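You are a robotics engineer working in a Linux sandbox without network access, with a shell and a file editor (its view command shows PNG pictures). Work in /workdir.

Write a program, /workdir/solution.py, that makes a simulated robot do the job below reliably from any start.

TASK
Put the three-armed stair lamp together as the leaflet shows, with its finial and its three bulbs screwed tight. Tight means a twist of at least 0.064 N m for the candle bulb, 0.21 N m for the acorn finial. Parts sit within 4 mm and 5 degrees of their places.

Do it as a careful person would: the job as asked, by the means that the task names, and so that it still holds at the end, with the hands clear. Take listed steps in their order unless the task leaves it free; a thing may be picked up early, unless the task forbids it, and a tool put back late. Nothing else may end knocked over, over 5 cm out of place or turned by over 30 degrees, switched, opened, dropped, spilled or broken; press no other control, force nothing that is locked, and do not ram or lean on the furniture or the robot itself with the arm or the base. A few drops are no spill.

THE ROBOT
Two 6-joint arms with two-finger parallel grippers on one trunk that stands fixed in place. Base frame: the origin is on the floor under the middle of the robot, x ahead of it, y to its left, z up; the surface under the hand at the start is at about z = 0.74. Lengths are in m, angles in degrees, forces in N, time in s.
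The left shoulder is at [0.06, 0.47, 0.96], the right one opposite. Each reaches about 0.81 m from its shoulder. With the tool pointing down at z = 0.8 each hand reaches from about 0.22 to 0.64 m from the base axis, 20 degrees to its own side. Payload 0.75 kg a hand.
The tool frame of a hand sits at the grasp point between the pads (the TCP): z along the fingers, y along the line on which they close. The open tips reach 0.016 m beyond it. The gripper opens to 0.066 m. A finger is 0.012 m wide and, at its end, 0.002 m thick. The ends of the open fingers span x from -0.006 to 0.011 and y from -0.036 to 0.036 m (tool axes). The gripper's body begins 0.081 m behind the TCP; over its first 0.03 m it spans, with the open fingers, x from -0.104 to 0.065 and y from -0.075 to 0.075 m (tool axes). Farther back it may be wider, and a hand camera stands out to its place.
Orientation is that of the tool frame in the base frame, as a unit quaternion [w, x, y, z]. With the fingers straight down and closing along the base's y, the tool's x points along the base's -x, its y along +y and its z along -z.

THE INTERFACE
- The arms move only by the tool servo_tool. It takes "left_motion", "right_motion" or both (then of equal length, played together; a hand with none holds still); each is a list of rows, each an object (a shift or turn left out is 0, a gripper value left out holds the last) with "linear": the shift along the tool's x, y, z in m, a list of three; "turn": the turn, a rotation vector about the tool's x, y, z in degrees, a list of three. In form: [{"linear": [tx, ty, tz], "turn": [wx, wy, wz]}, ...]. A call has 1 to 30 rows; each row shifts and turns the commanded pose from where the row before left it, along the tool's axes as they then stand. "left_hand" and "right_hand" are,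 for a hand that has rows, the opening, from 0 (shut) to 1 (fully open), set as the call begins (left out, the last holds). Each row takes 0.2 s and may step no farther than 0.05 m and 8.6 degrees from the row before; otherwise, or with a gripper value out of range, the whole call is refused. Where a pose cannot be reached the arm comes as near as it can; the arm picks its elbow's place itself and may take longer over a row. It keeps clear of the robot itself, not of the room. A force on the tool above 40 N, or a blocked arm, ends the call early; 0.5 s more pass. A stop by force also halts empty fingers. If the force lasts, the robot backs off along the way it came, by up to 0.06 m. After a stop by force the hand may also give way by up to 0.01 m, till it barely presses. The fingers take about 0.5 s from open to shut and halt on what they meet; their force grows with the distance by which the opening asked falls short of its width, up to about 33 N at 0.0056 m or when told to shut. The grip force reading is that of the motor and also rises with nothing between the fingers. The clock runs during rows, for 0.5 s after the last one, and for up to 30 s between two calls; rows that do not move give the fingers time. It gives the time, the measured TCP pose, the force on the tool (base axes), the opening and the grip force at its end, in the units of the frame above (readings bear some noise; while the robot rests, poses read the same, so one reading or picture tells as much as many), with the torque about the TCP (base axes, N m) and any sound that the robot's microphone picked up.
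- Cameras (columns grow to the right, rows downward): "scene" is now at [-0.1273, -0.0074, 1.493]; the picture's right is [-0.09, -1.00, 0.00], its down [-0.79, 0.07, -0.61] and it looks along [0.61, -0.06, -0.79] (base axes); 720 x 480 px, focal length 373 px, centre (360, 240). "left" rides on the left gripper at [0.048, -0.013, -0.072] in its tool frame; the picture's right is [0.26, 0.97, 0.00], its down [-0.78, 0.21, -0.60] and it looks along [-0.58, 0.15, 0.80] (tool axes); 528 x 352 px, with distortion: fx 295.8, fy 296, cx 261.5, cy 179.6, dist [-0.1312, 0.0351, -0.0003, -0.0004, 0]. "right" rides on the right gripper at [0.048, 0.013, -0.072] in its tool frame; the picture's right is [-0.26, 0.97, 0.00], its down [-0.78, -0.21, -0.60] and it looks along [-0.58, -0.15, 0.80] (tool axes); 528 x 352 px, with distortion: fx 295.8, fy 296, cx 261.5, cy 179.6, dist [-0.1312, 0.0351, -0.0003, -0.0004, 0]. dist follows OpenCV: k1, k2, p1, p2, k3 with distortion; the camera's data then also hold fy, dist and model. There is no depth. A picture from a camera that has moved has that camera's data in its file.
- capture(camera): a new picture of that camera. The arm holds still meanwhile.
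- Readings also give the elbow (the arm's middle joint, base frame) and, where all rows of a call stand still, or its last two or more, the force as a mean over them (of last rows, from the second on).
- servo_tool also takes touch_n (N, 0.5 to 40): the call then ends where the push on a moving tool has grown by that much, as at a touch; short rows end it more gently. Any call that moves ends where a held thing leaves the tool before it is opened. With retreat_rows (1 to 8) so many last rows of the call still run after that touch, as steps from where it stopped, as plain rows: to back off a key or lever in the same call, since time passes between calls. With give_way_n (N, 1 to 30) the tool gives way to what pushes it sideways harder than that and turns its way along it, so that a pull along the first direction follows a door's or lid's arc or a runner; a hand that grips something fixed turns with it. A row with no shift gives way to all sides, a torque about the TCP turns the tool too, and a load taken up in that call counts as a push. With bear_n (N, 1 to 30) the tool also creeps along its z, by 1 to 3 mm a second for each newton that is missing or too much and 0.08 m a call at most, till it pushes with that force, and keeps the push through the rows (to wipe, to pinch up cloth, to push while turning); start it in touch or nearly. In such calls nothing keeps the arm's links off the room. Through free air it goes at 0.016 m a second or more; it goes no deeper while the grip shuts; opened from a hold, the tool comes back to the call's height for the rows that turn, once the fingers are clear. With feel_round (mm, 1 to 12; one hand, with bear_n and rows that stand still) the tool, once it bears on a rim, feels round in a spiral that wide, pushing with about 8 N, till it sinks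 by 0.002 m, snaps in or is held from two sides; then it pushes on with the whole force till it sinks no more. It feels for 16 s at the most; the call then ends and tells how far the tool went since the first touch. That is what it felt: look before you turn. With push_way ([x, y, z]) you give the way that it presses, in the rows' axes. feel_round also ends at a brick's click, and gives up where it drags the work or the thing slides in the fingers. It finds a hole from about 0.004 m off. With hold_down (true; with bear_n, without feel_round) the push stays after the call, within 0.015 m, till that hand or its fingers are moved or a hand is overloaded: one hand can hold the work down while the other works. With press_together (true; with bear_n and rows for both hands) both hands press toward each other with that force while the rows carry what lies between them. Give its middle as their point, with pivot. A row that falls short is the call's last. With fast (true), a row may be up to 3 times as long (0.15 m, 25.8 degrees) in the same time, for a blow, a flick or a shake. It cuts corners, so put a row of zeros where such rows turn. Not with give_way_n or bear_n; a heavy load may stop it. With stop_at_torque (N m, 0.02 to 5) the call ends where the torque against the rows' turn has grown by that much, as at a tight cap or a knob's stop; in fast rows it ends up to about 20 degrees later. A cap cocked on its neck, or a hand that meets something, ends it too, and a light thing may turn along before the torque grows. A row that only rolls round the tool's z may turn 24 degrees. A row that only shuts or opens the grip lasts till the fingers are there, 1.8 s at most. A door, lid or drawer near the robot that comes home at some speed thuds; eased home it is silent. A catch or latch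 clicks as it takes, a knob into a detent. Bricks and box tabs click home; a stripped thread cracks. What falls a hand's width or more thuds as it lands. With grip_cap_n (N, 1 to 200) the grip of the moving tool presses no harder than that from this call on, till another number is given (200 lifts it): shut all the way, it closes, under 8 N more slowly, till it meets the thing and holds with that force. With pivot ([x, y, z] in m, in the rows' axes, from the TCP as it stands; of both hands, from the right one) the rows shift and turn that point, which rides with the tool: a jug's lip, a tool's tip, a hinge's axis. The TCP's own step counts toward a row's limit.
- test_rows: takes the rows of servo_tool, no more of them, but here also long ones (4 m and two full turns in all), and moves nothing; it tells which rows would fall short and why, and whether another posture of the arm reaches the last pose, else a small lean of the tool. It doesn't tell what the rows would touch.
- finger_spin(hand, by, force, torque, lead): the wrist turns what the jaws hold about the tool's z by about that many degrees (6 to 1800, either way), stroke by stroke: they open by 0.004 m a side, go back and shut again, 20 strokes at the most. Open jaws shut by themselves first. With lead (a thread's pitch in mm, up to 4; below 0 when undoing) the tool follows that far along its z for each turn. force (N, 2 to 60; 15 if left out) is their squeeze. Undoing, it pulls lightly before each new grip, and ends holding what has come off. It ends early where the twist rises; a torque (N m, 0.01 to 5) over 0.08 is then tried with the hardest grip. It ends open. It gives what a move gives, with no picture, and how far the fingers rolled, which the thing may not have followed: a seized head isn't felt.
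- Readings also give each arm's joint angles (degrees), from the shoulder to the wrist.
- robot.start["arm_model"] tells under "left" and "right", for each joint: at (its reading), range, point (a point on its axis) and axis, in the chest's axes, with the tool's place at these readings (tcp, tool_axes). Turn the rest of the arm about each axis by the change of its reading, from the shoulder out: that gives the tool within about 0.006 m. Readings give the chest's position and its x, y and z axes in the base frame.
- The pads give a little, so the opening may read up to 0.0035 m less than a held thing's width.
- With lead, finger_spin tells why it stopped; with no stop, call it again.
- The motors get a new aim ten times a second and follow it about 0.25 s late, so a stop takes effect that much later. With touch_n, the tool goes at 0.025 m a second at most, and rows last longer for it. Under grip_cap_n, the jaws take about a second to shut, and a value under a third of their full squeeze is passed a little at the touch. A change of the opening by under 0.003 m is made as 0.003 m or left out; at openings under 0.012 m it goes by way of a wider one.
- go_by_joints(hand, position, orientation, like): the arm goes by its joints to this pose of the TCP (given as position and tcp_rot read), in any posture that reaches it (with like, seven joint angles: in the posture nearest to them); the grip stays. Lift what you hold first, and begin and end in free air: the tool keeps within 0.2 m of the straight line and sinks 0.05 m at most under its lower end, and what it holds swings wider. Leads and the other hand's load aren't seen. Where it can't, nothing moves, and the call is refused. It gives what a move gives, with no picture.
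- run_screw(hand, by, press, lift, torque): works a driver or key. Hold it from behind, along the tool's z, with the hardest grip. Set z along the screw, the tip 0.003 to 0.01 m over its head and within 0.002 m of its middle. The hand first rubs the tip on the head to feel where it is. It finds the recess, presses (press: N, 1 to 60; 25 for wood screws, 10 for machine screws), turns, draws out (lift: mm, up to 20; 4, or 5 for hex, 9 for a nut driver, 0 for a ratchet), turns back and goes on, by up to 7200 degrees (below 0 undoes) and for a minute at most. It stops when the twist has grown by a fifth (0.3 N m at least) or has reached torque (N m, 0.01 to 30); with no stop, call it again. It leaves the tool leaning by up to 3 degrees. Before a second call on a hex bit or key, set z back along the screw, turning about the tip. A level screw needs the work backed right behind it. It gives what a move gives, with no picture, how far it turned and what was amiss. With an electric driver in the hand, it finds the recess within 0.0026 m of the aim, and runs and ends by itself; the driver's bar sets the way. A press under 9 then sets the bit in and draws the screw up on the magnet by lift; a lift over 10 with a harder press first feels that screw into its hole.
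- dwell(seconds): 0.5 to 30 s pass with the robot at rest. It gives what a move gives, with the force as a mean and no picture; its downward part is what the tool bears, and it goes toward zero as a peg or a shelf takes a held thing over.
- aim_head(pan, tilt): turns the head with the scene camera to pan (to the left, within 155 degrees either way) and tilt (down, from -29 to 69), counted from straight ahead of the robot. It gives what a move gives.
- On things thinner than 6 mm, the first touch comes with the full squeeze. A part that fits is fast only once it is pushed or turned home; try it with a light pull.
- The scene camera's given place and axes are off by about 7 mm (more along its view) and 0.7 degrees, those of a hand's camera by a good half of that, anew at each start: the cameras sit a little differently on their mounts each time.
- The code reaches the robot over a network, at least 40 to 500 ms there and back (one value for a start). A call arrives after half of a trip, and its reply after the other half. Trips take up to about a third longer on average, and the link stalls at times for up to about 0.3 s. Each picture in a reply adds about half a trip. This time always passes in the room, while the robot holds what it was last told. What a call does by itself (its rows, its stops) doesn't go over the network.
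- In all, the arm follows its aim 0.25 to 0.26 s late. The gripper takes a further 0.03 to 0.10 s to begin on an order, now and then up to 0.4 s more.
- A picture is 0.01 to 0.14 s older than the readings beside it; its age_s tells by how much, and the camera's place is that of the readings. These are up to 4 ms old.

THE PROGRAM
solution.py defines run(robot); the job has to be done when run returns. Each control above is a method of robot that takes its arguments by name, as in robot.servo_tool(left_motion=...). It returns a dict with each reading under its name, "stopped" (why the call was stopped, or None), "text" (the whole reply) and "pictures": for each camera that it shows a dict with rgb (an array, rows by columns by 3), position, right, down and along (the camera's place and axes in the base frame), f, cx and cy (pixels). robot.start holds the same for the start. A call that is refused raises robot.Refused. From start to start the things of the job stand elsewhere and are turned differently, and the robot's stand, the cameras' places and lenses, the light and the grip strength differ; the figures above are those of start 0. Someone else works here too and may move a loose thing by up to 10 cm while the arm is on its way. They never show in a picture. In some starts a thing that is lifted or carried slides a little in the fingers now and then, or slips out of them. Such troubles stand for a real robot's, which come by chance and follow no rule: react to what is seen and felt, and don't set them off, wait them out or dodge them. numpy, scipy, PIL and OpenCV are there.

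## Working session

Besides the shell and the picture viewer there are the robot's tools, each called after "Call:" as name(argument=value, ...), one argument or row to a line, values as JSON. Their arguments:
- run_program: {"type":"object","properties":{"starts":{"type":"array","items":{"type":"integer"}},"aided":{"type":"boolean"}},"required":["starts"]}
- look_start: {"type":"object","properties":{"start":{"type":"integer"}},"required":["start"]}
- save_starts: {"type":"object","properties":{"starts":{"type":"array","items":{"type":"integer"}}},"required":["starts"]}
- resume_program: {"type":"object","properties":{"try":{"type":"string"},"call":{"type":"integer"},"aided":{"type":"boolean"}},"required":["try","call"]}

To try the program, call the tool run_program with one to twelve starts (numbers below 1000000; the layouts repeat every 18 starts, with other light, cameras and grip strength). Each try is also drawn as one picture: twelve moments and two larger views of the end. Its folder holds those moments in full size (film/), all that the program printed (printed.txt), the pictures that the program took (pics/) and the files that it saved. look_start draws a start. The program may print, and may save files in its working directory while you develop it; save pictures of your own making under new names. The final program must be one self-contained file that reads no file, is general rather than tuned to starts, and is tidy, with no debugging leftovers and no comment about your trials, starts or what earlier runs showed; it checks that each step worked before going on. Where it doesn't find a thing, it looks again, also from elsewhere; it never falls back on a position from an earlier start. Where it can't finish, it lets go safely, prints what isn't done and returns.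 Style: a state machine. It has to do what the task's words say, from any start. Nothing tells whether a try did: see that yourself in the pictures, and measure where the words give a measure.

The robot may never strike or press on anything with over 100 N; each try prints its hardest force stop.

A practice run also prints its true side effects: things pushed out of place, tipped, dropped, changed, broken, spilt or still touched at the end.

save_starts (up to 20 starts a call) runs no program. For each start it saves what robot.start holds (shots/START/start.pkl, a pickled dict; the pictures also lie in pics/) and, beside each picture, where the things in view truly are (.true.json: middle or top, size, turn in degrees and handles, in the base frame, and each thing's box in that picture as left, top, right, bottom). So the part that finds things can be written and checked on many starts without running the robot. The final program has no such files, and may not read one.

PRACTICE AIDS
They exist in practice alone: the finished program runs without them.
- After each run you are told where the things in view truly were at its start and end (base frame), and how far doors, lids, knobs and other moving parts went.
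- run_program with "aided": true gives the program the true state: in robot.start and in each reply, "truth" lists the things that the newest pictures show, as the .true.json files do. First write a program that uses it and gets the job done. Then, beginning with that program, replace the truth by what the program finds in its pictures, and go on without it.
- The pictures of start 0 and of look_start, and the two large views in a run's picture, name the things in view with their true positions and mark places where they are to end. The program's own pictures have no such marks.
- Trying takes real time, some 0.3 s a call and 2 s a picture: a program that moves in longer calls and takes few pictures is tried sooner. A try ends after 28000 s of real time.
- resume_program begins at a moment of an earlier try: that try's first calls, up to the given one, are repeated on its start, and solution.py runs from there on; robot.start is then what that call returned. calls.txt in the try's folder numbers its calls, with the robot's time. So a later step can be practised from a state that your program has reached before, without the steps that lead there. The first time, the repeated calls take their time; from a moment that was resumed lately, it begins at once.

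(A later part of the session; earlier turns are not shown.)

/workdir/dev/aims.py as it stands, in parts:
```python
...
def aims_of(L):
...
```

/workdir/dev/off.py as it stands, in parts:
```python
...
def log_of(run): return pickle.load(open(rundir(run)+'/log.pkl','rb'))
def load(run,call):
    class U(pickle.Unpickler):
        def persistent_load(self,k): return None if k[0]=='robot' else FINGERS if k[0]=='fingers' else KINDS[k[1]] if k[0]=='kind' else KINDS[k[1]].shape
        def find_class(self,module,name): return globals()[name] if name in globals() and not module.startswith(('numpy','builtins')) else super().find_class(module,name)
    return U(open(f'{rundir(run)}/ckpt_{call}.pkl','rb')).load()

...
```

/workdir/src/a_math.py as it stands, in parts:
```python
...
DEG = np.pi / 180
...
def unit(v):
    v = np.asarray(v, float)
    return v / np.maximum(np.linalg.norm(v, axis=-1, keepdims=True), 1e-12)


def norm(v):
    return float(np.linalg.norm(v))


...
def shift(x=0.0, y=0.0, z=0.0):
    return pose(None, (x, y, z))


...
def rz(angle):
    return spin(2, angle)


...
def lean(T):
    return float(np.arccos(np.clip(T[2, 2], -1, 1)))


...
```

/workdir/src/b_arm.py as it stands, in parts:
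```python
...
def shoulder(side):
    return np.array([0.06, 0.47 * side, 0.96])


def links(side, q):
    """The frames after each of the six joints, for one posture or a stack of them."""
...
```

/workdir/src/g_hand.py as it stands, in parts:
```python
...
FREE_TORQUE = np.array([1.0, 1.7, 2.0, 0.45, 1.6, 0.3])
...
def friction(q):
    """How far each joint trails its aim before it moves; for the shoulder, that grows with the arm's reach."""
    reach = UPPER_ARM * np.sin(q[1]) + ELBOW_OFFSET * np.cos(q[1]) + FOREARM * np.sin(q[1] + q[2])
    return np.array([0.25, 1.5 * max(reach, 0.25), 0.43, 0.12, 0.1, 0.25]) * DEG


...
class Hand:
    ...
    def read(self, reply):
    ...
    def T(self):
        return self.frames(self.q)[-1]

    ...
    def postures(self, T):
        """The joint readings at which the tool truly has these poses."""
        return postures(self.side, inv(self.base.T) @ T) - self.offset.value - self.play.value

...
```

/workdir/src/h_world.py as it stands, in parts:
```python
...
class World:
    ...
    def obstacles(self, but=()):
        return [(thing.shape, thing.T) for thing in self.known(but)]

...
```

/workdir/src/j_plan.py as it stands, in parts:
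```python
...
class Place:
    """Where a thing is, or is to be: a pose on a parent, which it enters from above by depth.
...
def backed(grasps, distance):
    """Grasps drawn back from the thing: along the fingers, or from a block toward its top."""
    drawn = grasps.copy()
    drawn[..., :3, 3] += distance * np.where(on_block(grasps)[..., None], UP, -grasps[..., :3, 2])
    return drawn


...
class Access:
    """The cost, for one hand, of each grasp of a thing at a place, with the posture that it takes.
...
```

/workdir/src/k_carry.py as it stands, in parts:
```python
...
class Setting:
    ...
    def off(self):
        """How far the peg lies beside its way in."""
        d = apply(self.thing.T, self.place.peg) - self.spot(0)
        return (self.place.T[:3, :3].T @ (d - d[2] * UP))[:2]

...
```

```bash
cd /workdir && sed -n '/^class Contour/,$p' src/e_view.py; cat src/i_find.py
```

```text
class Contour:
    """The edges of a shape that a view should show, and where the picture has them."""

    def __init__(self, view, shape, T, others=(), spacing=3.0):
        self.view, self.shape = view, shape
        local = inv(view.T) @ T
        eye = inv(local)[:3, 3]
        a = np.sum(shape.face_a * (eye - shape.point), 1)
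        b = np.sum(shape.face_b * (eye - shape.point), 1)
        rim = (a * b < 0) & shape.convex
        index = np.flatnonzero(rim | (shape.sharp & (a > 0) & (b > 0)))
        points = apply(local, shape.point[index])
        pixels = view.project(points)
        keep = view.clear(pixels, points[:, 2], 3) & (points[:, 2] > 0.02)
        index, pixels = index[keep], pixels[keep]
        outward = unit(shape.face_a[index] + shape.face_b[index])
        lifted = shape.point[index] + 0.3 * MM * outward
        keep = ~shape.blocks(lifted, eye)
        for other, place in others:
            into = inv(place) @ T
            keep[keep] = ~other.blocks(apply(into, lifted[keep]), apply(into, eye), 2.5 * MM)
        spacing = np.clip(0.2 * view.focal[0] * shape.radius / norm(eye - shape.centre), 1.5, spacing)
        cells = (pixels[keep] // spacing).astype(int) @ [1, 1000]
        chosen = np.flatnonzero(keep)[np.unique(cells, return_index=True)[1]]
        self.index = index[chosen]
        self.point, self.rim, self.material = shape.point[self.index], rim[self.index], shape.material[self.index]
        self.depth = apply(local, self.point)[:, 2]
        pixels = pixels[chosen]
        run = unit(view.project(apply(local, self.point + 0.1 * MM * shape.tangent[self.index])) - pixels)
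        out = view.project(apply(local, self.point + 0.1 * MM * outward[chosen])) - pixels
        self.normal = run[:, ::-1] * [1, -1]
        self.normal *= np.where(np.sum(self.normal * out, 1) < 0, -1, 1)[:, None]
        self.found = pixels
        self.weight = np.zeros(len(pixels))

    def __len__(self):
        return len(self.point)

    def search(self, T, reach):
        """Looks across each edge, up to reach pixels either way, for the likeliest change of colour."""
        view = self.view
        pixels = view.pixels(apply(T, self.point))
        offsets = np.arange(-int(np.ceil(reach)) - 2, int(np.ceil(reach)) + 3)
        line = pixels[:, None] + offsets[:, None] * self.normal[:, None]
        signal = cv2.remap(view.signal, line.astype(np.float32), None, cv2.INTER_LINEAR, None, cv2.BORDER_REPLICATE)
        change = np.linalg.norm(signal[:, 2:] - signal[:, :-2], axis=2)
        before, here, after = change[:, :-2], change[:, 1:-1], change[:, 2:]
        peak = (here >= before) & (here > after)
        at = offsets[2:-2] + 0.5 * (after - before) / np.maximum(2 * here - before - after, 1e-6) * peak
        contrast = here / (0.25 + signal[:, 2:-2, 0])
        own = view.share_at(line, self.material[:, None])
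        inner, outer = np.maximum(own[:, :-4], own[:, 1:-3]), own[:, 4:]
        likely = np.where(self.rim[:, None], (0.15 + 0.85 * inner) * (1 - 0.5 * outer),
                          0.1 + 0.5 * np.minimum(inner, outer))
        quality = peak * likely * contrast ** 2 / (contrast ** 2 + 0.1 ** 2)
        quality *= view.clear(line[:, 2:-2], self.depth[:, None])
        best = np.argmax(quality * np.exp(-0.5 * (at / (0.7 * reach)) ** 2), 1)
        rows = np.arange(len(self))
        self.found = pixels + (at[rows, best] * peak[rows, best])[:, None] * self.normal
        self.weight = quality[rows, best]

    def misses(self, T):
        return np.sum((self.view.pixels(apply(T, self.point)) - self.found) * self.normal, 1)

    def flow(self, T):
        """How each edge's pixel moves as the shape takes a small step in its own frame: (n, 2, 6)."""
        here = self.view.pixels(apply(T, self.point))
        by_shift = np.stack([self.view.pixels(apply(T, self.point + 1e-5 * e)) - here for e in np.eye(3)], 2) / 1e-5
        return np.concatenate([np.cross(self.point[:, None], by_shift), by_shift], 2)

    def slopes(self, T):
        return np.einsum('ni,nik->nk', self.normal, self.flow(T))

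    def doubt(self, T, spread):
        """How many pixels the edges may be off, for a pose of this covariance."""
        slopes = self.slopes(T)
        return float(np.sqrt(np.percentile(np.sum(slopes @ spread * slopes, 1), 85)))

    def support(self, T):
        """Share of the expected edges that the picture bears out, from 0 to 1."""
        allowed = np.hypot(1.2, self.shape.roughness * self.view.focal[0] / np.median(self.depth))
        self.search(T, min(2 * allowed, 8))
        met = np.minimum(self.weight / np.where(self.rim, 0.4, 0.3), 1) * np.exp(-0.5 * (self.misses(T) / allowed) ** 2)
        worth = np.where(self.rim, 1.0, 0.4)
        return float(met @ worth / worth.sum())

    def outline_score(self, T, steps_tried, width):
        """For each small step of the pose: how much more of the shape's colour lies inside its rim than outside."""
        rim = np.flatnonzero(self.rim & (self.material != STEEL))
        rim = rim[::1 + len(rim) // 120]
        pixels = self.view.pixels(apply(T, self.point[rim])) + np.einsum('nik,sk->sni', self.flow(T)[rim], steps_tried)
        inside, outside = (self.view.share_at(pixels + way * self.normal[rim], self.material[rim])
                           for way in (-width, width))
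        return np.sum((inside * (1 - 0.7 * outside)) * self.view.clear(pixels, self.depth[rim]), 1) / max(len(rim), 1)


class Fit:
    """The pose near a guess at which a shape's edges best meet those of a picture.

    The guess has the covariance spread, in the shape's frame. The picture alone says: rows @ step = values.
    """

    LEAST_EDGES = 12

    def __init__(self, view, shape, guess, spread, others, is_round=False, begin=None):
        self.view, self.shape, self.guess, self.is_round = view, shape, guess, is_round
        self.step = np.zeros(6) if begin is None else begin
        self.support, self.edges, self.surprise = 0.0, 0, 0.0
        firmness = np.linalg.inv(spread + 1e-12 * np.eye(6))
        reach = None
        for _ in range(3):
            self.contour = Contour(view, shape, self.T, others)
            if len(self.contour) < self.LEAST_EDGES:
                return
            reach = reach or np.clip(2.5 * self.contour.doubt(self.T, spread), 3, 8)
            before = view.pixels(apply(self.T, self.contour.point))
            for _ in range(3):
                self.contour.search(self.T, reach)
                for _ in range(2):
                    H, g = self.normal_equations(max(0.7, reach / 4))
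                    self.step = self.step - np.linalg.solve(H + firmness, g + firmness @ self.step)
                reach = max(2.5, 0.7 * reach)
            if np.abs(view.pixels(apply(self.T, self.contour.point)) - before).max() < 1.5:
                break
        self.support, self.edges = self.contour.support(self.T), len(self.contour)
        self.surprise = float(self.step @ firmness @ self.step)
        H, g = self.normal_equations(0.7)
        strength, axes = np.linalg.eigh(H)
        useful = strength > 1.0
        self.rows = np.sqrt(strength[useful])[:, None] * axes.T[useful]
        self.values = self.rows @ self.step - axes.T[useful] @ g / np.sqrt(strength[useful])

    @property
    def T(self):
        return self.guess @ twist(self.step)

    def normal_equations(self, scale):
        misses, slopes = self.contour.misses(self.T), self.contour.slopes(self.T)
        if self.is_round:
            slopes[:, 2] = 0
        weight = self.contour.weight / (1 + (misses / scale) ** 2) / scale ** 2
        return slopes.T @ (slopes * weight[:, None]), slopes.T @ (weight * misses)

    def noise(self):
        """Covariance of the values: pixel noise, and the part of the error that no number of edges takes away."""
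        seen = apply(self.T, self.contour.point)
        middle = seen.mean(0)
        size = np.sqrt(2 * np.mean(np.sum((seen - middle) ** 2, 1)))
        distance = norm(middle - self.view.T[:3, 3])
        blur = self.shape.roughness + 0.25 * distance / self.view.focal[0]
        frame = along(middle - self.view.T[:3, 3], middle)
        spread = self.rows @ adjoint(inv(self.T) @ frame) * (blur * np.array([1.5 / size, 1.5 / size, 0.7 / size,
                                                                              1, 1, distance / size]))
        return np.eye(len(self.rows)) + spread @ spread.T


def pocket_turn(view, T):
    """By what angle the pockets of a foot at pose T seem turned, and how far that outdoes all other angles."""
    across, outward = np.linspace(-7, 7, 6), np.linspace(14, 27.5, 6)
    border = ([(12.7, y, 1, 0) for y in across] + [(x, 8 * way, 0, -way) for x in outward for way in (1, -1)]
              + [(x, 4.8 * way, 0, -way) for x in (30.5, 33, 35.5) for way in (1, -1)])
    x, y, dx, dy = np.transpose(border)
    turns = np.arange(-60, 60) * DEG
    frames = T @ rz(turns)[:, None] @ np.array(SLOTS)
    sides = [view.pixels(apply(frames, np.c_[x + k * dx, y + k * dy, HUB_TOP + 0 * x] * MM)) for k in (1.5, -1.5)]
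    inside, outside = (view.signal[(*view.cells(pixels), 0)] for pixels in sides)
    darker = (outside - inside) / (outside + inside + 0.1)
    seen = view.clear(sides[0], norm(T[:3, 3] - view.T[:3, 3]))
    score = np.sum(seen * np.minimum(np.maximum(darker, -0.4 * darker), 0.2), (1, 2)) / (seen.sum((1, 2)) + 20)
    best = np.argmax(score)
    return turns[best], score[best] - score[np.abs(wrap(3 * (turns - turns[best]))) > 36 * DEG].max()


def best_fit(view, shape, guess, spread, others, is_round, rng):
    """A Fit that, where the guess is vague, first tries many poses by colour."""
    contour = Contour(view, shape, guess, others)
    if len(contour) < Fit.LEAST_EDGES:
        return None
    doubt = contour.doubt(guess, spread)
    beginnings = [np.zeros(6)]
    if doubt > 2.5:
        root = np.linalg.cholesky(spread + 1e-12 * np.eye(6))
        flow = contour.flow(guess)[::1 + len(contour) // 20]
        draws = 1.2 * rng.standard_normal((int(min(4000, 100 * doubt)), 6))
        score = contour.outline_score(guess, draws @ root.T, np.clip(doubt / 3, 2, 4)) - 0.004 * np.sum(draws ** 2, 1)
        for _ in range(3):
            best = draws[np.argmax(score)]
            score[np.linalg.norm(flow @ root @ (draws - best).T, axis=1).mean(0) < 5] = -1
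            for size in (min(0.5, 4 / doubt), min(0.3, 2 / doubt)):
                near = np.vstack([best, best + size * rng.standard_normal((200, 6))])
                best = near[np.argmax(contour.outline_score(guess, near @ root.T, 2) - 0.004 * np.sum(near ** 2, 1))]
            beginnings.append(root @ best)
    fits = [Fit(view, shape, guess, spread, others, is_round, begin) for begin in beginnings]
    return max(fits, key=lambda fit: fit.support * min(1, fit.edges / len(contour) + 0.2) - 0.004 * fit.surprise)


# ---------------------------------------------------------------- finding things

class Search:
    """Finds things in one view by trying their rests all over the table."""

    def __init__(self, world, view, but=()):
        self.world, self.view = world, view
        self.evidence = view.share - np.float32(0.45)
        self.evidence[..., WHITE] *= np.clip((view.signal[..., 0] - 0.45) / 0.3, 0.1, 1)  # a shade is dark inside
        self.evidence[(view.robot_depth < 9) | ~world.table_in(view)] = 0
        self.evidence[[0, -1]] = self.evidence[:, [0, -1]] = 0
        for thing in world.known(but):
            self.explain(thing)

    def explain(self, thing):
        """What a known thing covers speaks for no other; only holders and the leaflet leave room before them."""
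        kind = thing.kind
        covered = np.any([self.view.covered_by(apply(thing.T, piece), 4 if kind.name == 'leaflet' else 1)[0]
                          for piece in kind.shape.pieces], 0)
        if kind.material == WOOD:
            self.evidence[covered, BRASS] -= 0.6 * np.maximum(self.evidence[covered, WOOD], 0)
        self.evidence[covered, slice(None) if kind.is_part else kind.material] = -0.05

    def colour_score(self, kind, poses, offsets=np.zeros((1, 3))):
        """For each pose and each shift of it, how well the colours under the shape suit it."""
        points = apply(poses, kind.probes)[:, None] + offsets[:, None]
        return self.evidence[(*self.view.cells(self.view.pixels(points)), kind.probe_material)] @ kind.probe_weight

    def guesses(self, kind, centre, radius, count):
        """The poses, unlike each other, that suit the colours best."""
        step = np.clip(kind.shape.radius / 16, 2.5 * MM, 8 * MM)
        grid = np.mgrid[0.15:0.9:step, -0.8:0.8:step, 0:1].reshape(3, -1).T
        in_reach = np.hypot(grid[:, 0] - shoulder(1)[0], np.abs(grid[:, 1]) - shoulder(1)[1]) < 0.76
        grid = grid[(np.linalg.norm(grid[:, :2] - centre[:2], axis=1) < radius) & (in_reach | (not kind.is_part))]
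        promising = cv2.dilate(np.ascontiguousarray(self.evidence[..., kind.material]), np.ones((3, 3))) > 0.05
        poses, scores = [], []
        for rest in kind.rests:
            mark = apply(rest, kind.mark)
            heights = (10 * MM, 40 * MM, 70 * MM) if kind.name == 'shade' else (mark[2],)
            spots = grid[np.any([promising[self.view.cells(self.view.pixels(grid + (TABLE_Z + z) * UP))]
                                 for z in heights], 0)]
            for yaw in kind.yaws(rest) if len(spots) else ():
                T = shift(z=TABLE_Z) @ rz(yaw) @ shift(*-mark[:2]) @ rest
                score = self.colour_score(kind, T[None], spots)[0]
                for k in np.argsort(-score)[:200]:
                    poses.append(moved(T, spots[k]))
                    scores.append(score[k] + 0.1 * (len(kind.yaws(rest)) == 1))
        if not poses:
            return []
        poses, scores, chosen = np.array(poses), np.array(scores), []
        ends = kind.shape.radius * np.vstack([np.zeros(3), np.eye(3)[2 if kind.is_round else 0:]])
        ends = apply(poses, kind.shape.centre + ends)
        while len(chosen) < count and scores.max() > 0.03:
            best = np.argmax(scores)
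            chosen.append(poses[best])
            scores[np.linalg.norm(ends - ends[best], axis=2).max(1) < min(0.6 * kind.shape.radius, 0.025)] = -1
        return chosen

    def quality(self, kind, fit):
        """How well a fit is borne out by edges, by the colours inside it and by those around it; at most about 1."""
        if fit is None or fit.edges < Fit.LEAST_EDGES:
            return 0.0
        inside = self.colour_score(kind, fit.T[None])[0, 0]
        contrast = fit.contour.outline_score(fit.T, np.zeros((1, 6)), 2)[0]
        return 0.5 * fit.support + min(0.6 * inside, 3 * inside - 0.2) + 0.3 * contrast - 0.003 * fit.surprise

    def fit(self, thing, T):
        """The quality and the fit for a thing that rests near a pose."""
        kind, world, into, J = thing.kind, self.world, adjoint(inv(T)), self.view.camera.jacobian()
        root = into @ adjoint(shift(*apply(T, kind.shape.centre))) * kind.rest_error(kind.yaw_step / DEG / 2, 3)
        spread = root @ root.T + into @ J @ world.belief.P @ J.T @ into.T
        others = world.in_front_of(self.view, thing, T)
        fit = best_fit(self.view, kind.shape, T, spread, others, kind.is_round, world.rng)
        return self.quality(kind, fit), fit

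    def best(self, thing, centre=np.zeros(2), radius=9.0, count=8):
        """The quality and the fit of the likeliest pose for a thing."""
        kind, world = thing.kind, self.world
        likely = [T for T in [thing.T] + [place.T for place in free_places(world, thing)]
                  if norm(T[:2, 3] - centre[:2]) < radius and T[2, 3] > TABLE_Z - 5 * MM]
        mirages = [spot for name, spot in world.mirages if name == kind.name and self.view.camera is world.eye]
        fits = [self.fit(thing, T) for T in self.guesses(kind, centre, radius, count) + likely
                if all(norm(apply(T, kind.shape.centre) - spot) > 0.025 for spot in mirages)]
        return max(fits, key=lambda pair: pair[0], default=(0.0, None))

    def revise(self, thing):
        """Adopts another way of lying for a thing if this view clearly speaks for it; tells whether it did."""
        kept, (quality, fit) = self.fit(thing, thing.T)[0], self.best(thing, thing.middle, 0.04, 5)
        say('revise', thing.kind.name, kept, quality, fit and fit.T[:3, 2] @ thing.T[:3, 2])
        if quality < max(kept + 0.08, 0.55) or fit.T[:3, 2] @ thing.T[:3, 2] > 0.9:
            return False
        self.adopt(thing, fit)
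        return True

    def has_sunk(self, thing):
        """Adopts the place in the lamp over which a part stood, if it is seen there; tells whether it did."""
        for place in free_places(self.world, thing):
            if place.in_lamp and norm(place.error(thing)[:2]) < 25 * MM and place.error(thing)[2] > -15 * MM:
                thing.seat = place
                thing.take_seat(shift(z=thing.kind.thread / 2))
                thing.loosen(0, thing.kind.thread / MM / 2 * UP, thing.T)
                return bool(self.world.measure(self.view, thing, True))
        return False

    def find(self, thing, least, centre=np.zeros(2), radius=9.0):
        """Adopts the likeliest pose for a thing, if its quality is at least so high."""
        quality, fit = self.best(thing, centre, radius)
        say('find', thing.kind.name, self.world.things.index(thing), quality, fit and apply(fit.T, thing.shape.centre) / MM)
        if quality > least:
            self.adopt(thing, fit)
        return thing.known

    def adopt(self, thing, fit):
        """Takes it that a thing lies as fitted; a foot keeps its turn as far as the fit leaves that open."""
        before = thing.T
        thing.put(fit.guess)
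        error = thing.kind.rest_error(20, 20)
        thing.loosen(error[:3] / DEG, error[3:] / MM, thing.level_frame)
        thing.known, thing.checked, thing.done, thing.misses, thing.seat = True, False, False, 0, None
        self.world.learn(self.view, thing, fit)
        if thing.kind.name == 'foot':
            thing.local = min((thing.local @ T for T in SLOTS), key=lambda T: gap(T, before)[1])
            if any(cover.in_lamp for cover in self.world.all('cover')):
                thing.put(pose(before[:3, :3], thing.T[:3, 3]))
                thing.loosen(4 * UP, 3 - 2 * UP, thing.T)
        self.explain(thing)
```

View /workdir/tmp/a.png

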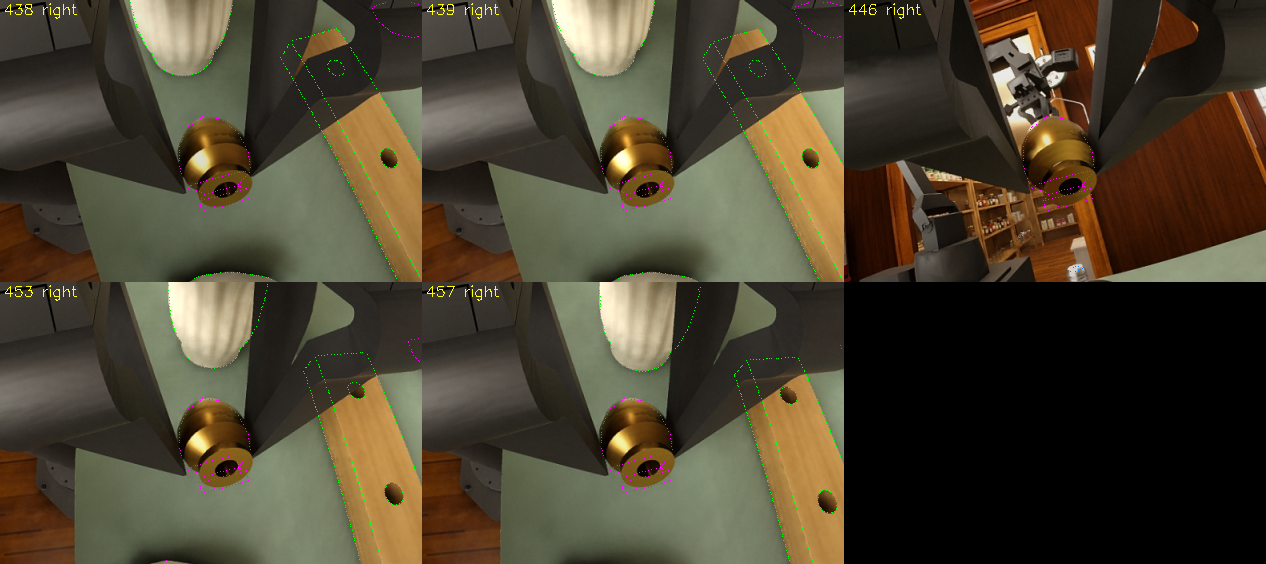

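```bash
cd /workdir && ls runs/026_start82 | tr '\n' ' '; cat > tmp/t1.py <<'E'
exec(open('/workdir/dev/off.py').read())
job=load('026_start82',713); w=job.world
th=w.things[12]
place=Place(th.seat.local@shift(z=th.kind.thread),th.seat.parent)
print(place.T[:3,3], lean(place.T)/DEG)
rows=np.flatnonzero(th.kind.pitch==0)
for h in w.hands:
  a=Access(w,h,th,place,w.obstacles(but=[th]))
  print(h.name,h.offset.value/DEG,a.cost[rows])
  for b in (0,0.05):
    print(h.postures(place.T@backed(th.kind.grasps[rows[:3]],b))[:,0]/DEG)
E
python3 tmp/t1.py
```

```text
calls.txt ckpt_116.pkl ckpt_148.pkl ckpt_184.pkl ckpt_201.pkl ckpt_240.pkl ckpt_255.pkl ckpt_292.pkl ckpt_309.pkl ckpt_351.pkl ckpt_395.pkl ckpt_431.pkl ckpt_513.pkl ckpt_52.pkl ckpt_554.pkl ckpt_599.pkl ckpt_631.pkl ckpt_679.pkl ckpt_713.pkl ckpt_714.pkl ckpt_715.pkl ckpt_716.pkl ckpt_717.pkl ckpt_718.pkl ckpt_719.pkl ckpt_720.pkl ckpt_83.pkl film film.png log.pkl pics printed.txt solution.py [0.51 0.12 0.85] 1.0343016826945648
left [-0.58  0.01 -0.52  2.68 -3.5   0.29] [inf inf inf inf inf inf inf inf inf inf inf inf inf inf inf inf inf inf inf inf inf inf inf inf]
[[38.64 53.82 35.1  -3.62 95.48 26.46]
 [38.64 53.82 35.1  -3.62 95.48 41.46]
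 [38.64 53.82 35.1  -3.62 95.48 56.46]]
[[38.72   nan   nan   nan   nan   nan]
 [38.72   nan   nan   nan   nan   nan]
 [38.72   nan   nan   nan   nan   nan]]
right [ 0.7  -0.1   0.05 -3.77  0.51 -2.69] [inf inf inf inf inf inf inf inf inf inf inf inf inf inf inf inf inf inf inf inf inf inf inf inf]
[[52.09   nan   nan   nan   nan   nan]
 [52.09   nan   nan   nan   nan   nan]
 [52.09   nan   nan   nan   nan   nan]]
[[52.05   nan   nan   nan   nan   nan]
 [52.05   nan   nan   nan   nan   nan]
 [52.05   nan   nan   nan   nan   nan]]
```

```bash
cd /workdir && python3 dev/lg.py 026_start86 300 345 | cut -c1-230; echo; python3 dev/lg.py 026_start85 205 250 -f| grep -v 'fit \(foot\|cover\|column\|bulb\|shade\|leaf\|finial\)' | cut -c1-200; echo; python3 dev/lg.py 026_start77 929 1010 | cut -c1-200 | grep -v '   \(seen\|pressed\|borne\|hover\)'
```

```text
301   hover [ 0.68 -0.23  3.94] virtual [0.83 3.   2.54] tilt [-0.66 -0.82  0.16] F [ 3.72 -3.14  1.98] e 1.0
302   pressed [-1.83  0.71  0.58] virtual [-0.09 -2.47 -1.73] tilt [-0.49 -0.7   0.04] F [ 3.72 -0.08  3.02] e 0.5
303   seen [-2.31  0.65  0.41] virtual [-0.1  -2.48 -1.75] tilt [-0.52 -0.69 -0.22] F [ 3.72 -0.08  3.02] e 0.5
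303 STATE let_go
308 released True None 56.34 [([0.51, 0.083, 0.759], 179.0, 57, [0.716, 0.803])]
309 STATE choose_job
309 STATE take
309 take arm 9 left pitch 25.0 yaw 180.0 cost 5.76 [ 28.54  51.85  83.47  99.69  24.21 -48.74]
317 TROUBLE the left hand has run into something
317 STATE recover
320 STATE choose_job
320 STATE take
320 take arm 9 left pitch 25.0 yaw 180.0 cost 5.89 [ 28.43  51.96  83.14  98.15  24.31 -47.22]
329 TROUBLE the left hand has run into something
329 STATE recover
332 STATE choose_job
332 STATE take
332 take arm 9 left pitch 25.0 yaw 180.0 cost 6.66 [ 28.36  52.02  82.91  97.28  24.49 -46.37]
340 settled [-1.04  0.17 -0.7  -0.77 -0.56  0.09]
341 grip 15.3 15.6
343 in hand [-6.    0.11 -0.    1.08  3.74  0.16] sag [ 0.2   1.66  0.5  -0.98 -0.34  0.82]
343 STATE set_down
343 put arm on foot [451.48  53.34 857.41] cost 4.8 [  46.3    52.24   50.14   18.95   94.84 -139.53]

205   pressed [ 0.22 -1.32  1.68] virtual [-0.    0.03  2.27] tilt [ 0.83 -0.99 -0.1 ] F [0.01 3.7  0.81] e 0.7
206   pressed [ 0.53 -2.1  -0.61] virtual [-0.    0.02 -3.  ] tilt [ 0.64 -1.09  0.06] F [-0.29  4.39  4.31] e 0.8
207   seen [ 0.37 -0.93 -1.23] virtual [-0.26  0.21 -2.84] tilt [ 0.72 -0.94 -0.06] F [-0.29  4.39  4.31] e 0.8
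207 STATE let_go
212 released True [-0.1  -1.38 -0.05] 0.12 [([0.442, -0.27, 0.781], -16.0, 0, [0.744, 0.818])]
213   fit arm holder#1 s0.69 n128 [-0.   0.   0.  -0.3 -0.2 -0. ] sig [0.1 0.1 0.1 0.5 0.3 0.7]
213   fit arm#9 s0.66 n44 [ 0.1 -0.1  0.3 -0.  -0.2 -0.1] sig [0.2 0.2 0.2 0.5 0.3 0.6]
213   fit arm#7 s0.45 n43 [ 0.3 -0.1 -0.5  0.6 -0.3  0.5] sig [0.3 0.3 0.3 0.7 0.5 0.8]
213   fit arm#8 s0.43 n41 [-0.3 -0.1  0.2  0.2  0.1  0.4] sig [1.  1.1 0.7 0.8 0.7 1.4]
213 STATE choose_job
213 site [384.56 116.39] cost 2.23 True []
213 STATE take
213 take arm 7 left pitch 25.0 yaw 180.0 cost 0.41 [  0.31  42.55  81.8  -28.98  56.93 102.22]
219   fit arm#7 s0.55 n53 [-3.1  1.2 -7.7 14.8  2.4 -2.1] sig [0.3 0.4 0.3 1.2 1.1 1.1]
219 TROUBLE the arm is not where it was
219 STATE recover
220 STATE choose_job
220 STATE inspect
223   fit arm holder#1 s0.79 n335 [ 0.   0.1  0.1 -0.9 -0.  -1. ] sig [0.2 0.2 0.2 1.3 1.3 0.9]
223   fit arm#8 s0.15 n12 [-0.  -0.   0.1 -0.   0.1  0. ] sig [1.  1.1 0.7 0.8 0.7 1.4]
223 find arm 7 0.81 [588.32 509.44 759.03]
223 STATE choose_job
223 site [384.56 116.39] cost 2.21 True []
223 STATE take
223 take arm 8 left pitch -35.0 yaw 0.0 cost 1.02 [ 8.13 50.22 70.56  8.76 94.43  9.86]
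227   fit arm holder#1 s0.71 n272 [ 0.   0.1 -0.  -0.5 -0.  -0. ] sig [0.2 0.2 0.2 1.  1.  0.8]
227   fit arm#9 s0.83 n41 [-0.3 -0.1  0.2  0.3  0.2 -0.3] sig [0.2 0.2 0.2 0.3 0.4 0.5]
227   fit arm#8 s0.35 n333 [-5.2  4.3  3.8  0.4  6.2  0.3] sig [1.  1.1 0.7 0.7 0.7 1.3]
227 TROUBLE the arm is not where it was
227 STATE recover
228 STATE choose_job
228 STATE inspect
231   fit arm holder#1 s0.80 n470 [-0.  -0.1 -0.   0.  -0.2  0.1] sig [0.2 0.2 0.2 1.2 1.  0.8]
231   fit arm#9 s0.85 n175 [-0.3 -0.7 -0.1  0.3  0.   0.1] sig [0.2 0.2 0.2 0.4 0.4 0.5]
231   fit arm#7 s0.79 n197 [-0.   0.7 -0.1  0.3  0.4 -0.8] sig [0.5 0.5 0.3 0.7 0.8 1.3]
231   fit arm#8 s0.29 n387 [ 0.7 -3.6  1.7 -1.4  0.9  0.1] sig [1.  1.1 0.7 0.7 0.7 1.3]
231 find arm 8 0.67 [526.69 367.31 775.55]
231 STATE choose_job
231 site [384.56 116.38] cost 2.21 True []
231 STATE take
231 take arm 9 left pitch 25.0 yaw 180.0 cost 2.29 [  21.12   48.26   70.28    9.96   83.39 -159.5 ]
235   fit arm#9 s0.88 n93 [ 1.1 -3.  -1.8 -3.2 -2.1 -0.3] sig [0.2 0.2 0.2 0.4 0.5 0.6]
237   fit arm holder#1 s0.76 n291 [-0.1  0.1  0.5 -0.   0.5  0.3] sig [0.1 0.1 0.1 0.6 0.5 0.6]
237   fit arm#9 s0.76 n126 [ 0.3  0.1 -0.4 -0.4 -0.5 -0.1] sig [0.2 0.2 0.2 0.3 0.3 0.4]
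238 settled [ 0.06  0.06 -0.13  0.23 -0.32 -0.14]
239 grip 22.7 15.6
239 TROUBLE the fingers did not close on the arm as they should
239 STATE recover
242 STATE choose_job
242 STATE inspect
245   fit arm holder#1 s0.65 n376 [-0.2 -0.   0.1  0.3 -4.  -0.2] sig [0.2 0.2 0.2 1.1 1.  0.8]
245   fit arm#8 s0.83 n144 [ 1.7 -0.2 -0.3 -0.7 -0.3  0.3] sig [0.5 0.5 0.3 0.7 0.6 1.2]
245 find arm 9 0.77 [519.46 284.   779.74]
245 STATE choose_job
245 site [384.35 116.29] cost 2.16 True []
245 STATE take
245 take arm 7 left pitch -67.5 yaw 270.0 cost 0.5 [ -1.97  43.46  79.08   6.99  45.81 164.57]
250   fit arm holder#1 s0.77 n345 [-0.2  0.1 -0.  -0.4 -4.  -0.4] sig [0.2 0.2 0.2 1.2 1.1 0.8]
250   fit arm#8 s0.68 n90 [0.7 0.3 0.9 0.3 0.3 1.5] sig [0.4 0.4 0.2 0.5 0.4 0.7]
250   fit arm#9 s0.86 n47 [ 0.2  0.7 -0.1 -0.4  0.4 -1.3] sig [0.5 0.5 0.3 0.6 0.6 1.1]
250   fit arm#7 s0.82 n416 [ 0.1 -0.3 -0.  -0.5  3.   0.5] sig [0.4 0.4 0.3 0.5 0.6 0.8]

929 STATE choose_job
929 STATE fasten
929 STATE choose_job
929 STATE take
929 take shade 6 right pitch -22.5 yaw 210.0 cost 0.62 [ 17.51  55.51  51.14   9.54  51.01 166.65]
939 settled [ 0.24 -0.9   0.96 -1.05  0.22  0.6 ]
940 grip 2.4 58.0
940 TROUBLE the fingers did not close on the shade as they should
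940 STATE recover
943 STATE choose_job
943 STATE inspect
946 find shade 6 0.94 [ 692.51 -263.2   779.58]
946 STATE choose_job
946 STATE take
946 take shade 5 right pitch -22.5 yaw 30.0 cost 0.17 [ 24.81  23.56 112.82   2.64  65.78  -2.48]
954 settled [0.02 0.36 0.02 0.94 0.36 0.02]
955 grip 57.2 58.0
957 in hand [ 0.41 -0.4   0.    1.51  1.03 -0.25] sag [ 0.02  0.92  0.38  0.14 -0.12  0.13]
957 STATE set_down
957 put shade on arm [354.27  32.41 828.35] cost 0.4 [  61.23   34.91   72.06   -8.12   52.11 -148.31]
978 STATE let_go
983 released True [-1.46  0.49 -2.42] 1.12 [([0.359, 0.031, 0.865], 98.0, 0, [0.825, 0.906])]
984 STATE choose_job
984 STATE fasten
984 STATE choose_job
984 STATE take
984 take shade 6 right pitch -30.0 yaw 180.0 cost 0.68 [  19.46   56.52   51.51  -10.65   44.2  -150.36]
995 settled [-0.27  0.01  0.32 -0.19 -1.6  -0.42]
996 grip 3.2 58.0
996 TROUBLE the fingers did not close on the shade as they should
996 STATE recover
999 STATE choose_job
999 STATE inspect
1002 find shade 6 0.93 [ 708.16 -289.18  779.5 ]
1002 STATE choose_job
1002 STATE take
1002 take shade 6 right pitch 30.0 yaw 15.0 cost 0.63 [13.91 57.02 50.59  3.9  42.15  1.04]
1009 settled [-0.61  0.41  0.43  0.2   0.58  0.21]
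1010 grip 58.0 58.0
```

```bash
cd /workdir && python3 dev/lg.py 026_start77 929 946 -c -f| cut -c1-200 | grep -v 'fit \(foot\|cover\|column\|bulb\|arm\|leaf\|finial\)'; python3 - <<'E'
exec(open('/workdir/dev/off.py').read())
L=log_of('026_start77')
for c in list(range(929,947))+list(range(984,1003)):
    if L['calls'][c-1][0]=='capture': print(c,[(t['centre'],t['tilt']) for t in L['calls'][c-1][2].get('truth',[]) if 'shade' in t.get('name','') and t['centre'][0]>.6], [(T[:3,3]*1000).round() for n in L['notes'] if n[0]=='look' and n[1]==c for i,nm,T,o in n[4] if i==6])
E
rm -f tmp/a.png; python3 dev/ov.py 026_start77 "list(range(933,941))+list(range(988,997))" 2 1
```

```text
929 > capture scene
929   fit shade#5 s0.99 n12 [-0.   0.  -0.  -0.1 -0.  -0. ] sig [ 0.1  0.2 20.   0.5  0.4  0.5]
929   fit shade#6 s0.92 n45 [ 0.1  0.3  0.  -0.1  0.  -0.1] sig [ 0.1  0.1 20.   0.6  0.3  0.5]
929   fit shade#4 s0.93 n30 [-0.4 -0.5 -0.  -0.5  0.4 -0.4] sig [ 1.   1.  20.1  0.8  0.8  1.2]
929 STATE choose_job
929 STATE fasten
929 STATE choose_job
929 STATE take
929 take shade 6 right pitch -22.5 yaw 210.0 cost 0.62 [ 17.51  55.51  51.14   9.54  51.01 166.65]
930 > servo_tool right rows3 {'right_hand': 1.0, 'grip_cap_n': 200} t1544 p[243.4 141.3 926.7] F[ 1.1  4.9 -1.3] M[ 0.05  0.01 -0.05] w66.0 g0 
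931 > go_by_joints right rows0 {} t1545 p[ 241.1  140.4 1028.8] F[ 0.4  0.4 -2. ] M[ 0.02 -0.01 -0.03] w66.0 g0 
932 > go_by_joints right rows0 {} t1546 p[ 502.7  -12.4 1002.5] F[-3.6 -2.3 -0.1] M[-0.02 -0.04  0.01] w66.0 g0 
933 > go_by_joints right rows0 {} t1548 p[ 650.5 -261.1  858.8] F[0.9 0.3 0.3] M[0.02 0.06 0.01] w66.0 g0 
934 > capture right
934   fit shade#6 s0.63 n371 [-0.  -0.1  0.  -0.   0.7  0.4] sig [ 0.2  0.2 20.   0.9  0.9  1.2]
935 > servo_tool right rows3 {} t1549 p[ 656.  -248.5  838.8] F[-6.2 -3.4  2.7] M[-0.11  0.02  0.05] w66.0 g0 
936 > capture right
936   fit shade#6 s0.61 n337 [-0.7  1.8  0.   1.6  0.2  1.1] sig [ 0.2  0.2 20.   0.7  0.7  1. ]
937 > servo_tool right rows6 {} t1552 p[ 667.7 -254.   808.3] F[-5.5 -2.7  0.9] M[-0.01 -0.06  0.04] w66.0 g0 
938 > servo_tool right rows4 {} t1553 p[ 666.2 -246.9  812.3] F[-5.5 -1.5  0.6] M[ 0.   -0.03  0.02] w66.0 g0 
939 > servo_tool right rows4 {} t1554 p[ 667.  -251.3  811.5] F[3.9 1.3 0. ] M[0.   0.03 0.01] w66.0 g0 
939 settled [ 0.24 -0.9   0.96 -1.05  0.22  0.6 ]
940 > servo_tool right rows7 {'right_hand': 0.0, 'grip_cap_n': 16} t1559 p[ 664.8 -252.1  808. ] F[-1.6 -0.6  0. ] M[ 0.   -0.06  0.01] w2.4 g17 
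940 grip 2.4 58.0
940 TROUBLE the fingers did not close on the shade as they should
940 STATE recover
941 > dwell right rows0 {'seconds': 0.5} t1560 p[ 664.9 -252.1  808.2] F[-1.  -1.   0.9] M[0.02 0.   0.04] w2.4 g17 
942 > servo_tool right rows3 {'right_hand': 1.0, 'grip_cap_n': 200} t1562 p[ 665.3 -251.8  808. ] F[ 0.2  0.7 -0.7] M[-0.04 -0.05  0.06] w65.8 g0 
943 > servo_tool right rows6 {} t1563 p[ 649.8 -259.9  855.9] F[ 5.8  2.  -2. ] M[ 0.   -0.03 -0.04] w65.8 g0 
943 STATE choose_job
943 STATE inspect
944 > go_by_joints right rows0 {} t1565 p[ 630.3 -258.3  857. ] F[ 5.3  2.  -2. ] M[ 0.04 -0.02 -0.04] w65.8 g0 
945 > go_by_joints right rows0 {} t1567 p[ 608.9 -256.   859.4] F[ 6.1  1.2 -0.4] M[ 0.04  0.04 -0.03] w65.8 g0 
946 > capture right
946 find shade 6 0.94 [ 692.51 -263.2   779.58]
946 STATE choose_job
946 STATE take
946 take shade 5 right pitch -22.5 yaw 30.0 cost 0.17 [ 24.81  23.56 112.82   2.64  65.78  -2.48]
929 [([0.665, -0.246, 0.78], 0)] [array([ 665., -243.,  740.])]
934 [([0.665, -0.246, 0.78], 0)] [array([ 665., -243.,  740.])]
936 [([0.667, -0.245, 0.781], 2)] [array([ 665., -243.,  740.])]
946 [([0.693, -0.266, 0.78], 0)] []
984 [([0.693, -0.266, 0.78], 0)] [array([ 692., -263.,  740.])]
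989 [([0.693, -0.266, 0.78], 0)] [array([ 693., -262.,  740.])]
991 [([0.697, -0.264, 0.78], 0)] [array([ 694., -262.,  740.])]
1002 [([0.709, -0.292, 0.78], 0)] []
['934 right', '936 right', '989 right', '991 right']
```

```bash
cd /workdir && cat dev/aims.py | head -30; python3 dev/aims.py 026_start77 930 945 | cut -c1-220
```

```text
# aims.py RUN a b : joint readings against the aims
exec(open('/workdir/dev/off.py').read())
def aims_of(L):
    cmd={}; out=[]
    for i,(n,kw,r) in enumerate(L['calls']):
        if isinstance(r,str) or n not in('go_by_joints','servo_tool'): continue
        h=kw.get('hand') or ('left' if 'left_motion' in kw else 'right'); side=1 if h=='left' else -1
        q=np.delete(r[h+'_joint angles'],2)*DEG
        Tq=from_reading(r[h+'_position'],r[h+'_tcp_rot'])
        F=links(side,q)[-1]; scale=np.r_[[0.03*DEG]*3,[0.05*MM]*3]
        rows=np.vstack([adjoint(inv(F))@joint_twists(side,q)/scale[:,None],np.eye(6)/(0.03*DEG)])
        q=q+np.linalg.lstsq(rows,np.r_[untwist(inv(F)@Tq)/scale,np.zeros(6)],rcond=None)[0]
        if n=='go_by_joints': cmd[h]=from_reading(kw['position'],kw['orientation'])
        elif h in cmd:
            for row in kw[h+'_motion']: cmd[h]=cmd[h]@pose(exp(np.array(row.get('turn',[0,0,0]))*DEG),row['linear'])
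        if r['stopped']: cmd[h]=Tq
        if h in cmd:
            aim=nearest(postures(side,cmd[h]),q)
            f=np.array(r[h+'_contact_force']); m=r[h+'_moment']+np.cross(r[h+'_position'],f)
            out.append((i+1,h,n,len(kw.get(h+'_motion',[])),q,aim,joint_twists(side,q).T@np.r_[m,f],f))
    return out
if __name__=='__main__' and len(sys.argv)>3:
    L=log_of(sys.argv[1]); p=None
    for i,h,n,k,q,aim,tau,f in aims_of(L):
        if int(sys.argv[2])<=i<=int(sys.argv[3]) and p: print(i,n[:2],'%2d'%k,'dq',((q-p[0])/DEG)[:5].round(2),'daim',((aim-p[1])/DEG)[:5].round(2),'q-aim',((q-aim)/DEG)[:5].round(2),'tau',tau[:5].round(1))
        p=q,aim
930 se  3 dq [-0.02 -0.07  0.09 -0.   -0.01] daim [ 0.  0.  0.  0. -0.] q-aim [ 0.29  2.04  0.56 -0.24 -0.28] tau [ 0.2  0.6 -0.7  0.1 -0.6]
931 go  0 dq [ -0.06  -3.95 -12.87  -3.76  16.37] daim [ -0.05  -3.9  -13.52  -3.83  16.24] q-aim [ 0.29  1.99  1.2  -0.18 -0.15] tau [-0.2  1.3  0.8 -0.1  0.1]
932 go  0 dq [-27.34   6.53  -9.62  -2.34  11.2 ] daim [-26.6    8.06  -9.69  -2.64  11.37] q-aim [-0.46  0.47  1.28  0.12 -0.32] tau [ 0.6 -0.1  0.7  0.1  0.7]
933 go  0 dq [-25.84   8.41   9.5   -1.48  -9.3 ] daim [-25.81   8.29  10.71  -1.35  -9.94] q-aim [-0.49  0.59  0.06 -0.    0.33] tau [-0.  -0.2 -0.3  0.1 -0.1]
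935 se  3 dq [ 0.96  3.41 -2.43  0.11 -1.51] daim [ 0.76  3.8  -3.53  0.44 -1.22] q-aim [-0.28  0.2   1.16 -0.33  0.03] tau [-0.6 -0.8  0.9 -0.3  1.1]
937 se  6 dq [-0.85  5.61 -5.16  0.22  0.5 ] daim [-1.03  5.06 -4.74  0.03  0.21] q-aim [-0.11  0.75  0.74 -0.15  0.32] tau [-0.4  0.3  1.2 -0.2  1. ]
938 se  4 dq [ 0.72  0.03 -0.89 -0.44  0.95] daim [ 0.83 -0.22 -0.87 -0.56  0.94] q-aim [-0.22  0.99  0.72 -0.03  0.33] tau [0.3 0.4 1.3 0.  1. ]
939 se  4 dq [-0.46  0.06 -0.    0.25  0.19] daim [-0.92 -0.69  0.83  0.47  0.01] q-aim [ 0.24  1.74 -0.11 -0.25  0.5 ] tau [-0.1 -0.6 -1.1  0.  -0.7]
940 se  7 dq [-0.02 -0.05  0.7   0.08 -0.23] daim [-0.  0.  0.  0.  0.] q-aim [ 0.22  1.68  0.6  -0.18  0.27] tau [-0.   0.2  0.4 -0.   0.3]
942 se  3 dq [-0.02 -0.05  0.17  0.17 -0.36] daim [-0. -0.  0. -0.  0.] q-aim [ 0.2   1.64  0.76 -0.   -0.08] tau [ 0.4  0.4  0.1  0.  -0. ]
943 se  6 dq [-0.32 -8.66  7.48  0.07  0.57] daim [-0.47 -9.21  7.86  0.33  0.82] q-aim [ 0.35  2.19  0.38 -0.26 -0.34] tau [-0.1  0.6 -0.9  0.  -1. ]
944 go  0 dq [ 1.31 -1.88  2.32 -2.72  3.04] daim [ 1.95 -2.02  2.64 -2.96  2.64] q-aim [-0.28  2.33  0.06 -0.03  0.06] tau [-0.   0.6 -0.9  0.1 -1. ]
945 go  0 dq [ 1.59 -2.46  3.4  -2.67  2.05] daim [ 1.58 -2.19  2.96 -2.71  2.24] q-aim [-0.28  2.06  0.5   0.02 -0.13] tau [-0.7 -0.4 -1.6 -0.1 -1.1]
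```

```bash
cd /workdir && cat > tmp/t2.py <<'E'
__name__='x'
exec(open('/workdir/dev/aims.py').read())
import glob
for run in sorted(glob.glob('/workdir/runs/026_*')):
    L=log_of(run.split('/')[-1]); A=aims_of(L)
    for hand in ('left','right'):
        B=[a for a in A if a[1]==hand]; rows=[]
        for p,a in zip(B,B[1:]):
            reach=0.3*np.sin(a[4][1])+.06*np.cos(a[4][1])+.3*np.sin(a[4][1]+a[4][2])
            rows.append((a[2]=='go_by_joints',(a[4]-p[4])[0]/DEG,(a[4]-a[5])[0]/DEG,reach,abs(a[6][0])))
        r=np.array(rows); out=run[-2:]+hand[0]
        for name,m in (('jump>10',(r[:,0]==1)&(abs(r[:,1])>10)),('jump1-10',(r[:,0]==1)&(abs(r[:,1])>1)&(abs(r[:,1])<10)),('servo',(r[:,0]==0)&(abs(r[:,1])>.25)&(r[:,4]<.8))):
            P,N=r[m&(r[:,1]>0),2],r[m&(r[:,1]<0),2]
            out+=f' | {name} +{np.median(P):.2f}({P.std():.2f}) -{np.median(N):.2f}({N.std():.2f})'
        print(out)
E
python3 tmp/t2.py 2>/dev/null
```

```text
77l | jump>10 +-0.22(0.17) -0.28(0.12) | jump1-10 +-0.30(0.11) -0.28(0.08) | servo +-0.30(0.17) -0.25(0.14)
77r | jump>10 +-0.09(0.18) -0.14(0.37) | jump1-10 +-0.19(0.22) -0.23(0.27) | servo +-0.22(0.14) -0.18(0.16)
81l | jump>10 +-0.16(0.19) -0.23(0.21) | jump1-10 +-0.17(0.10) -0.25(0.11) | servo +-0.24(0.18) -0.29(0.16)
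81r | jump>10 +-0.10(0.26) -0.20(0.28) | jump1-10 +-0.27(0.12) -0.25(0.10) | servo +-0.28(0.16) -0.20(0.17)
82l | jump>10 +-0.22(0.10) -0.19(0.20) | jump1-10 +-0.27(0.08) -0.17(0.11) | servo +-0.28(0.16) -0.27(0.26)
82r | jump>10 +-0.10(0.24) -0.25(0.18) | jump1-10 +-0.25(0.09) --0.02(0.23) | servo +-0.24(0.11) -0.36(0.06)
83l | jump>10 +-0.24(0.16) -0.21(0.16) | jump1-10 +-0.29(0.18) -0.23(0.11) | servo +-0.21(0.19) -0.20(0.30)
83r | jump>10 +-0.00(0.27) -0.19(0.32) | jump1-10 +-0.27(0.10) -0.29(0.10) | servo +-0.26(0.14) -0.26(0.15)
84l | jump>10 +-0.24(0.26) -0.36(0.19) | jump1-10 +-0.18(0.14) -0.34(0.06) | servo +-0.26(0.16) -0.25(0.17)
84r | jump>10 +-0.22(0.19) -0.12(0.19) | jump1-10 +-0.11(0.00) -0.24(0.05) | servo +-0.42(0.07) -0.10(0.23)
85l | jump>10 +-0.10(0.21) -0.19(0.21) | jump1-10 +-0.21(0.16) -0.19(0.12) | servo +-0.19(0.15) -0.19(0.14)
85r | jump>10 +-0.11(0.31) -0.20(0.36) | jump1-10 +-0.25(0.09) -0.20(0.18) | servo +-0.30(0.13) -0.29(0.17)
86l | jump>10 +-0.03(0.17) -0.15(0.11) | jump1-10 +-0.10(0.18) -0.17(0.08) | servo +-0.20(0.12) -0.22(0.13)
86r | jump>10 +-0.03(0.20) -0.17(0.23) | jump1-10 +-0.23(0.09) -0.26(0.07) | servo +-0.23(0.21) -0.17(0.17)
87l | jump>10 +-0.15(0.16) -0.17(0.08) | jump1-10 +-0.26(0.16) -0.20(0.23) | servo +-0.20(0.17) -0.23(0.10)
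87r | jump>10 +-0.08(0.18) -0.14(0.19) | jump1-10 +-0.18(0.11) -0.15(0.22) | servo +-0.22(0.11) -0.15(0.11)
88l | jump>10 +-0.13(0.22) -0.21(0.20) | jump1-10 +-0.24(0.13) -0.28(0.12) | servo +-0.24(0.20) -0.25(0.15)
88r | jump>10 +-0.10(0.21) -0.14(0.30) | jump1-10 +-0.19(0.14) -0.22(0.10) | servo +-0.27(0.09) -0.22(0.20)
89l | jump>10 +-0.26(0.18) -0.24(0.11) | jump1-10 +-0.24(0.11) -0.31(0.13) | servo +-0.24(0.20) -0.28(0.16)
89r | jump>10 +-0.12(0.30) -0.19(0.22) | jump1-10 +-0.23(0.22) -0.09(0.16) | servo +-0.28(0.13) -0.26(0.20)
```

```bash
cd /workdir && cat > tmp/t2.py <<'E'
__name__='x'
exec(open('/workdir/dev/aims.py').read())
import glob
data=[]
for run in sorted(glob.glob('/workdir/runs/026_*')):
    L=log_of(run.split('/')[-1]); A=aims_of(L)
    for hand in ('left','right'):
        B=[a for a in A if a[1]==hand]; slack=np.zeros(6); S=[]
        for p,a in zip(B,B[1:]):
            slack=np.clip(slack+a[5]-p[5],-friction(a[5]),friction(a[5])); S.append((a,a[4]+slack-a[5],slack,(a[4]-p[4])))
        for k in range(len(S)-1):
            a,b=S[k],S[k+1]
            if a[0][2]=='go_by_joints' and b[0][2]=='servo_tool' and b[0][3]>=3 and norm(b[3])>1*DEG and np.abs(b[0][6]/FREE_TORQUE).max()<1.3 and norm(b[3])<20*DEG:
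                q=a[0][4]; side=1 if hand=='left' else -1; fr=links(side,q); out=unit((fr[2][:3,3]-shoulder(side))*(1,1,0)); out=rz(-side*q[0])[:3,0]
                feat=[1,(fr[2][:3,3]-shoulder(side))@out,(fr[3][:3,3]-fr[2][:3,3])@out,(fr[5][:3,3]-fr[3][:3,3])@out]
                data.append((run[-2:]+hand[0],a[1]/DEG,b[1]/DEG,feat,a[2]/DEG,b[2]/DEG))
a=np.array([d[1] for d in data]); b=np.array([d[2] for d in data]); F=np.array([d[3] for d in data]); g=np.array([d[0] for d in data])
print(len(a)); print('now',np.std(b-a,0),np.mean(b-a,0),'p95',np.percentile(abs(b-a),95,axis=0))
c=np.linalg.lstsq(F,b,rcond=None)[0]; print(c.T); m=F@c; print('model',np.std(b-m,0),np.percentile(abs(b-m),95,axis=0))
m2=m.copy()
for k in set(g): m2[g==k]+=np.mean((b-m)[g==k],0)
print('model+offset',np.std(b-m2,0))
for w in (.3,.5,.7): print(w,np.std(b-(w*a+(1-w)*m),0),np.percentile(abs(b-(w*a+(1-w)*m)),95,axis=0))
E
python3 tmp/t2.py 2>&1 | tail -20
```

```text
399
now [0.23 0.27 0.37 0.26 0.31 0.32] [-0.05 -0.05  0.08  0.02 -0.08 -0.  ] p95 [0.54 0.52 0.78 0.49 0.69 0.65]
[[-0.02  0.3  -0.14  0.11]
 [-0.17  4.08  1.71  0.86]
 [ 0.1  -0.74  2.42  0.54]
 [ 0.39 -0.07 -1.41  0.38]
 [-0.1  -0.05  0.27  1.56]
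 [-0.38 -0.07  1.37 -0.35]]
model [0.12 0.22 0.29 0.25 0.26 0.24] [0.24 0.37 0.58 0.5  0.5  0.45]
model+offset [0.12 0.21 0.28 0.24 0.25 0.23]
0.3 [0.13 0.2  0.29 0.22 0.26 0.24] [0.25 0.37 0.56 0.41 0.52 0.46]
0.5 [0.15 0.21 0.31 0.22 0.26 0.25] [0.32 0.39 0.6  0.42 0.55 0.51]
0.7 [0.18 0.23 0.33 0.22 0.28 0.28] [0.42 0.44 0.64 0.43 0.56 0.57]
```

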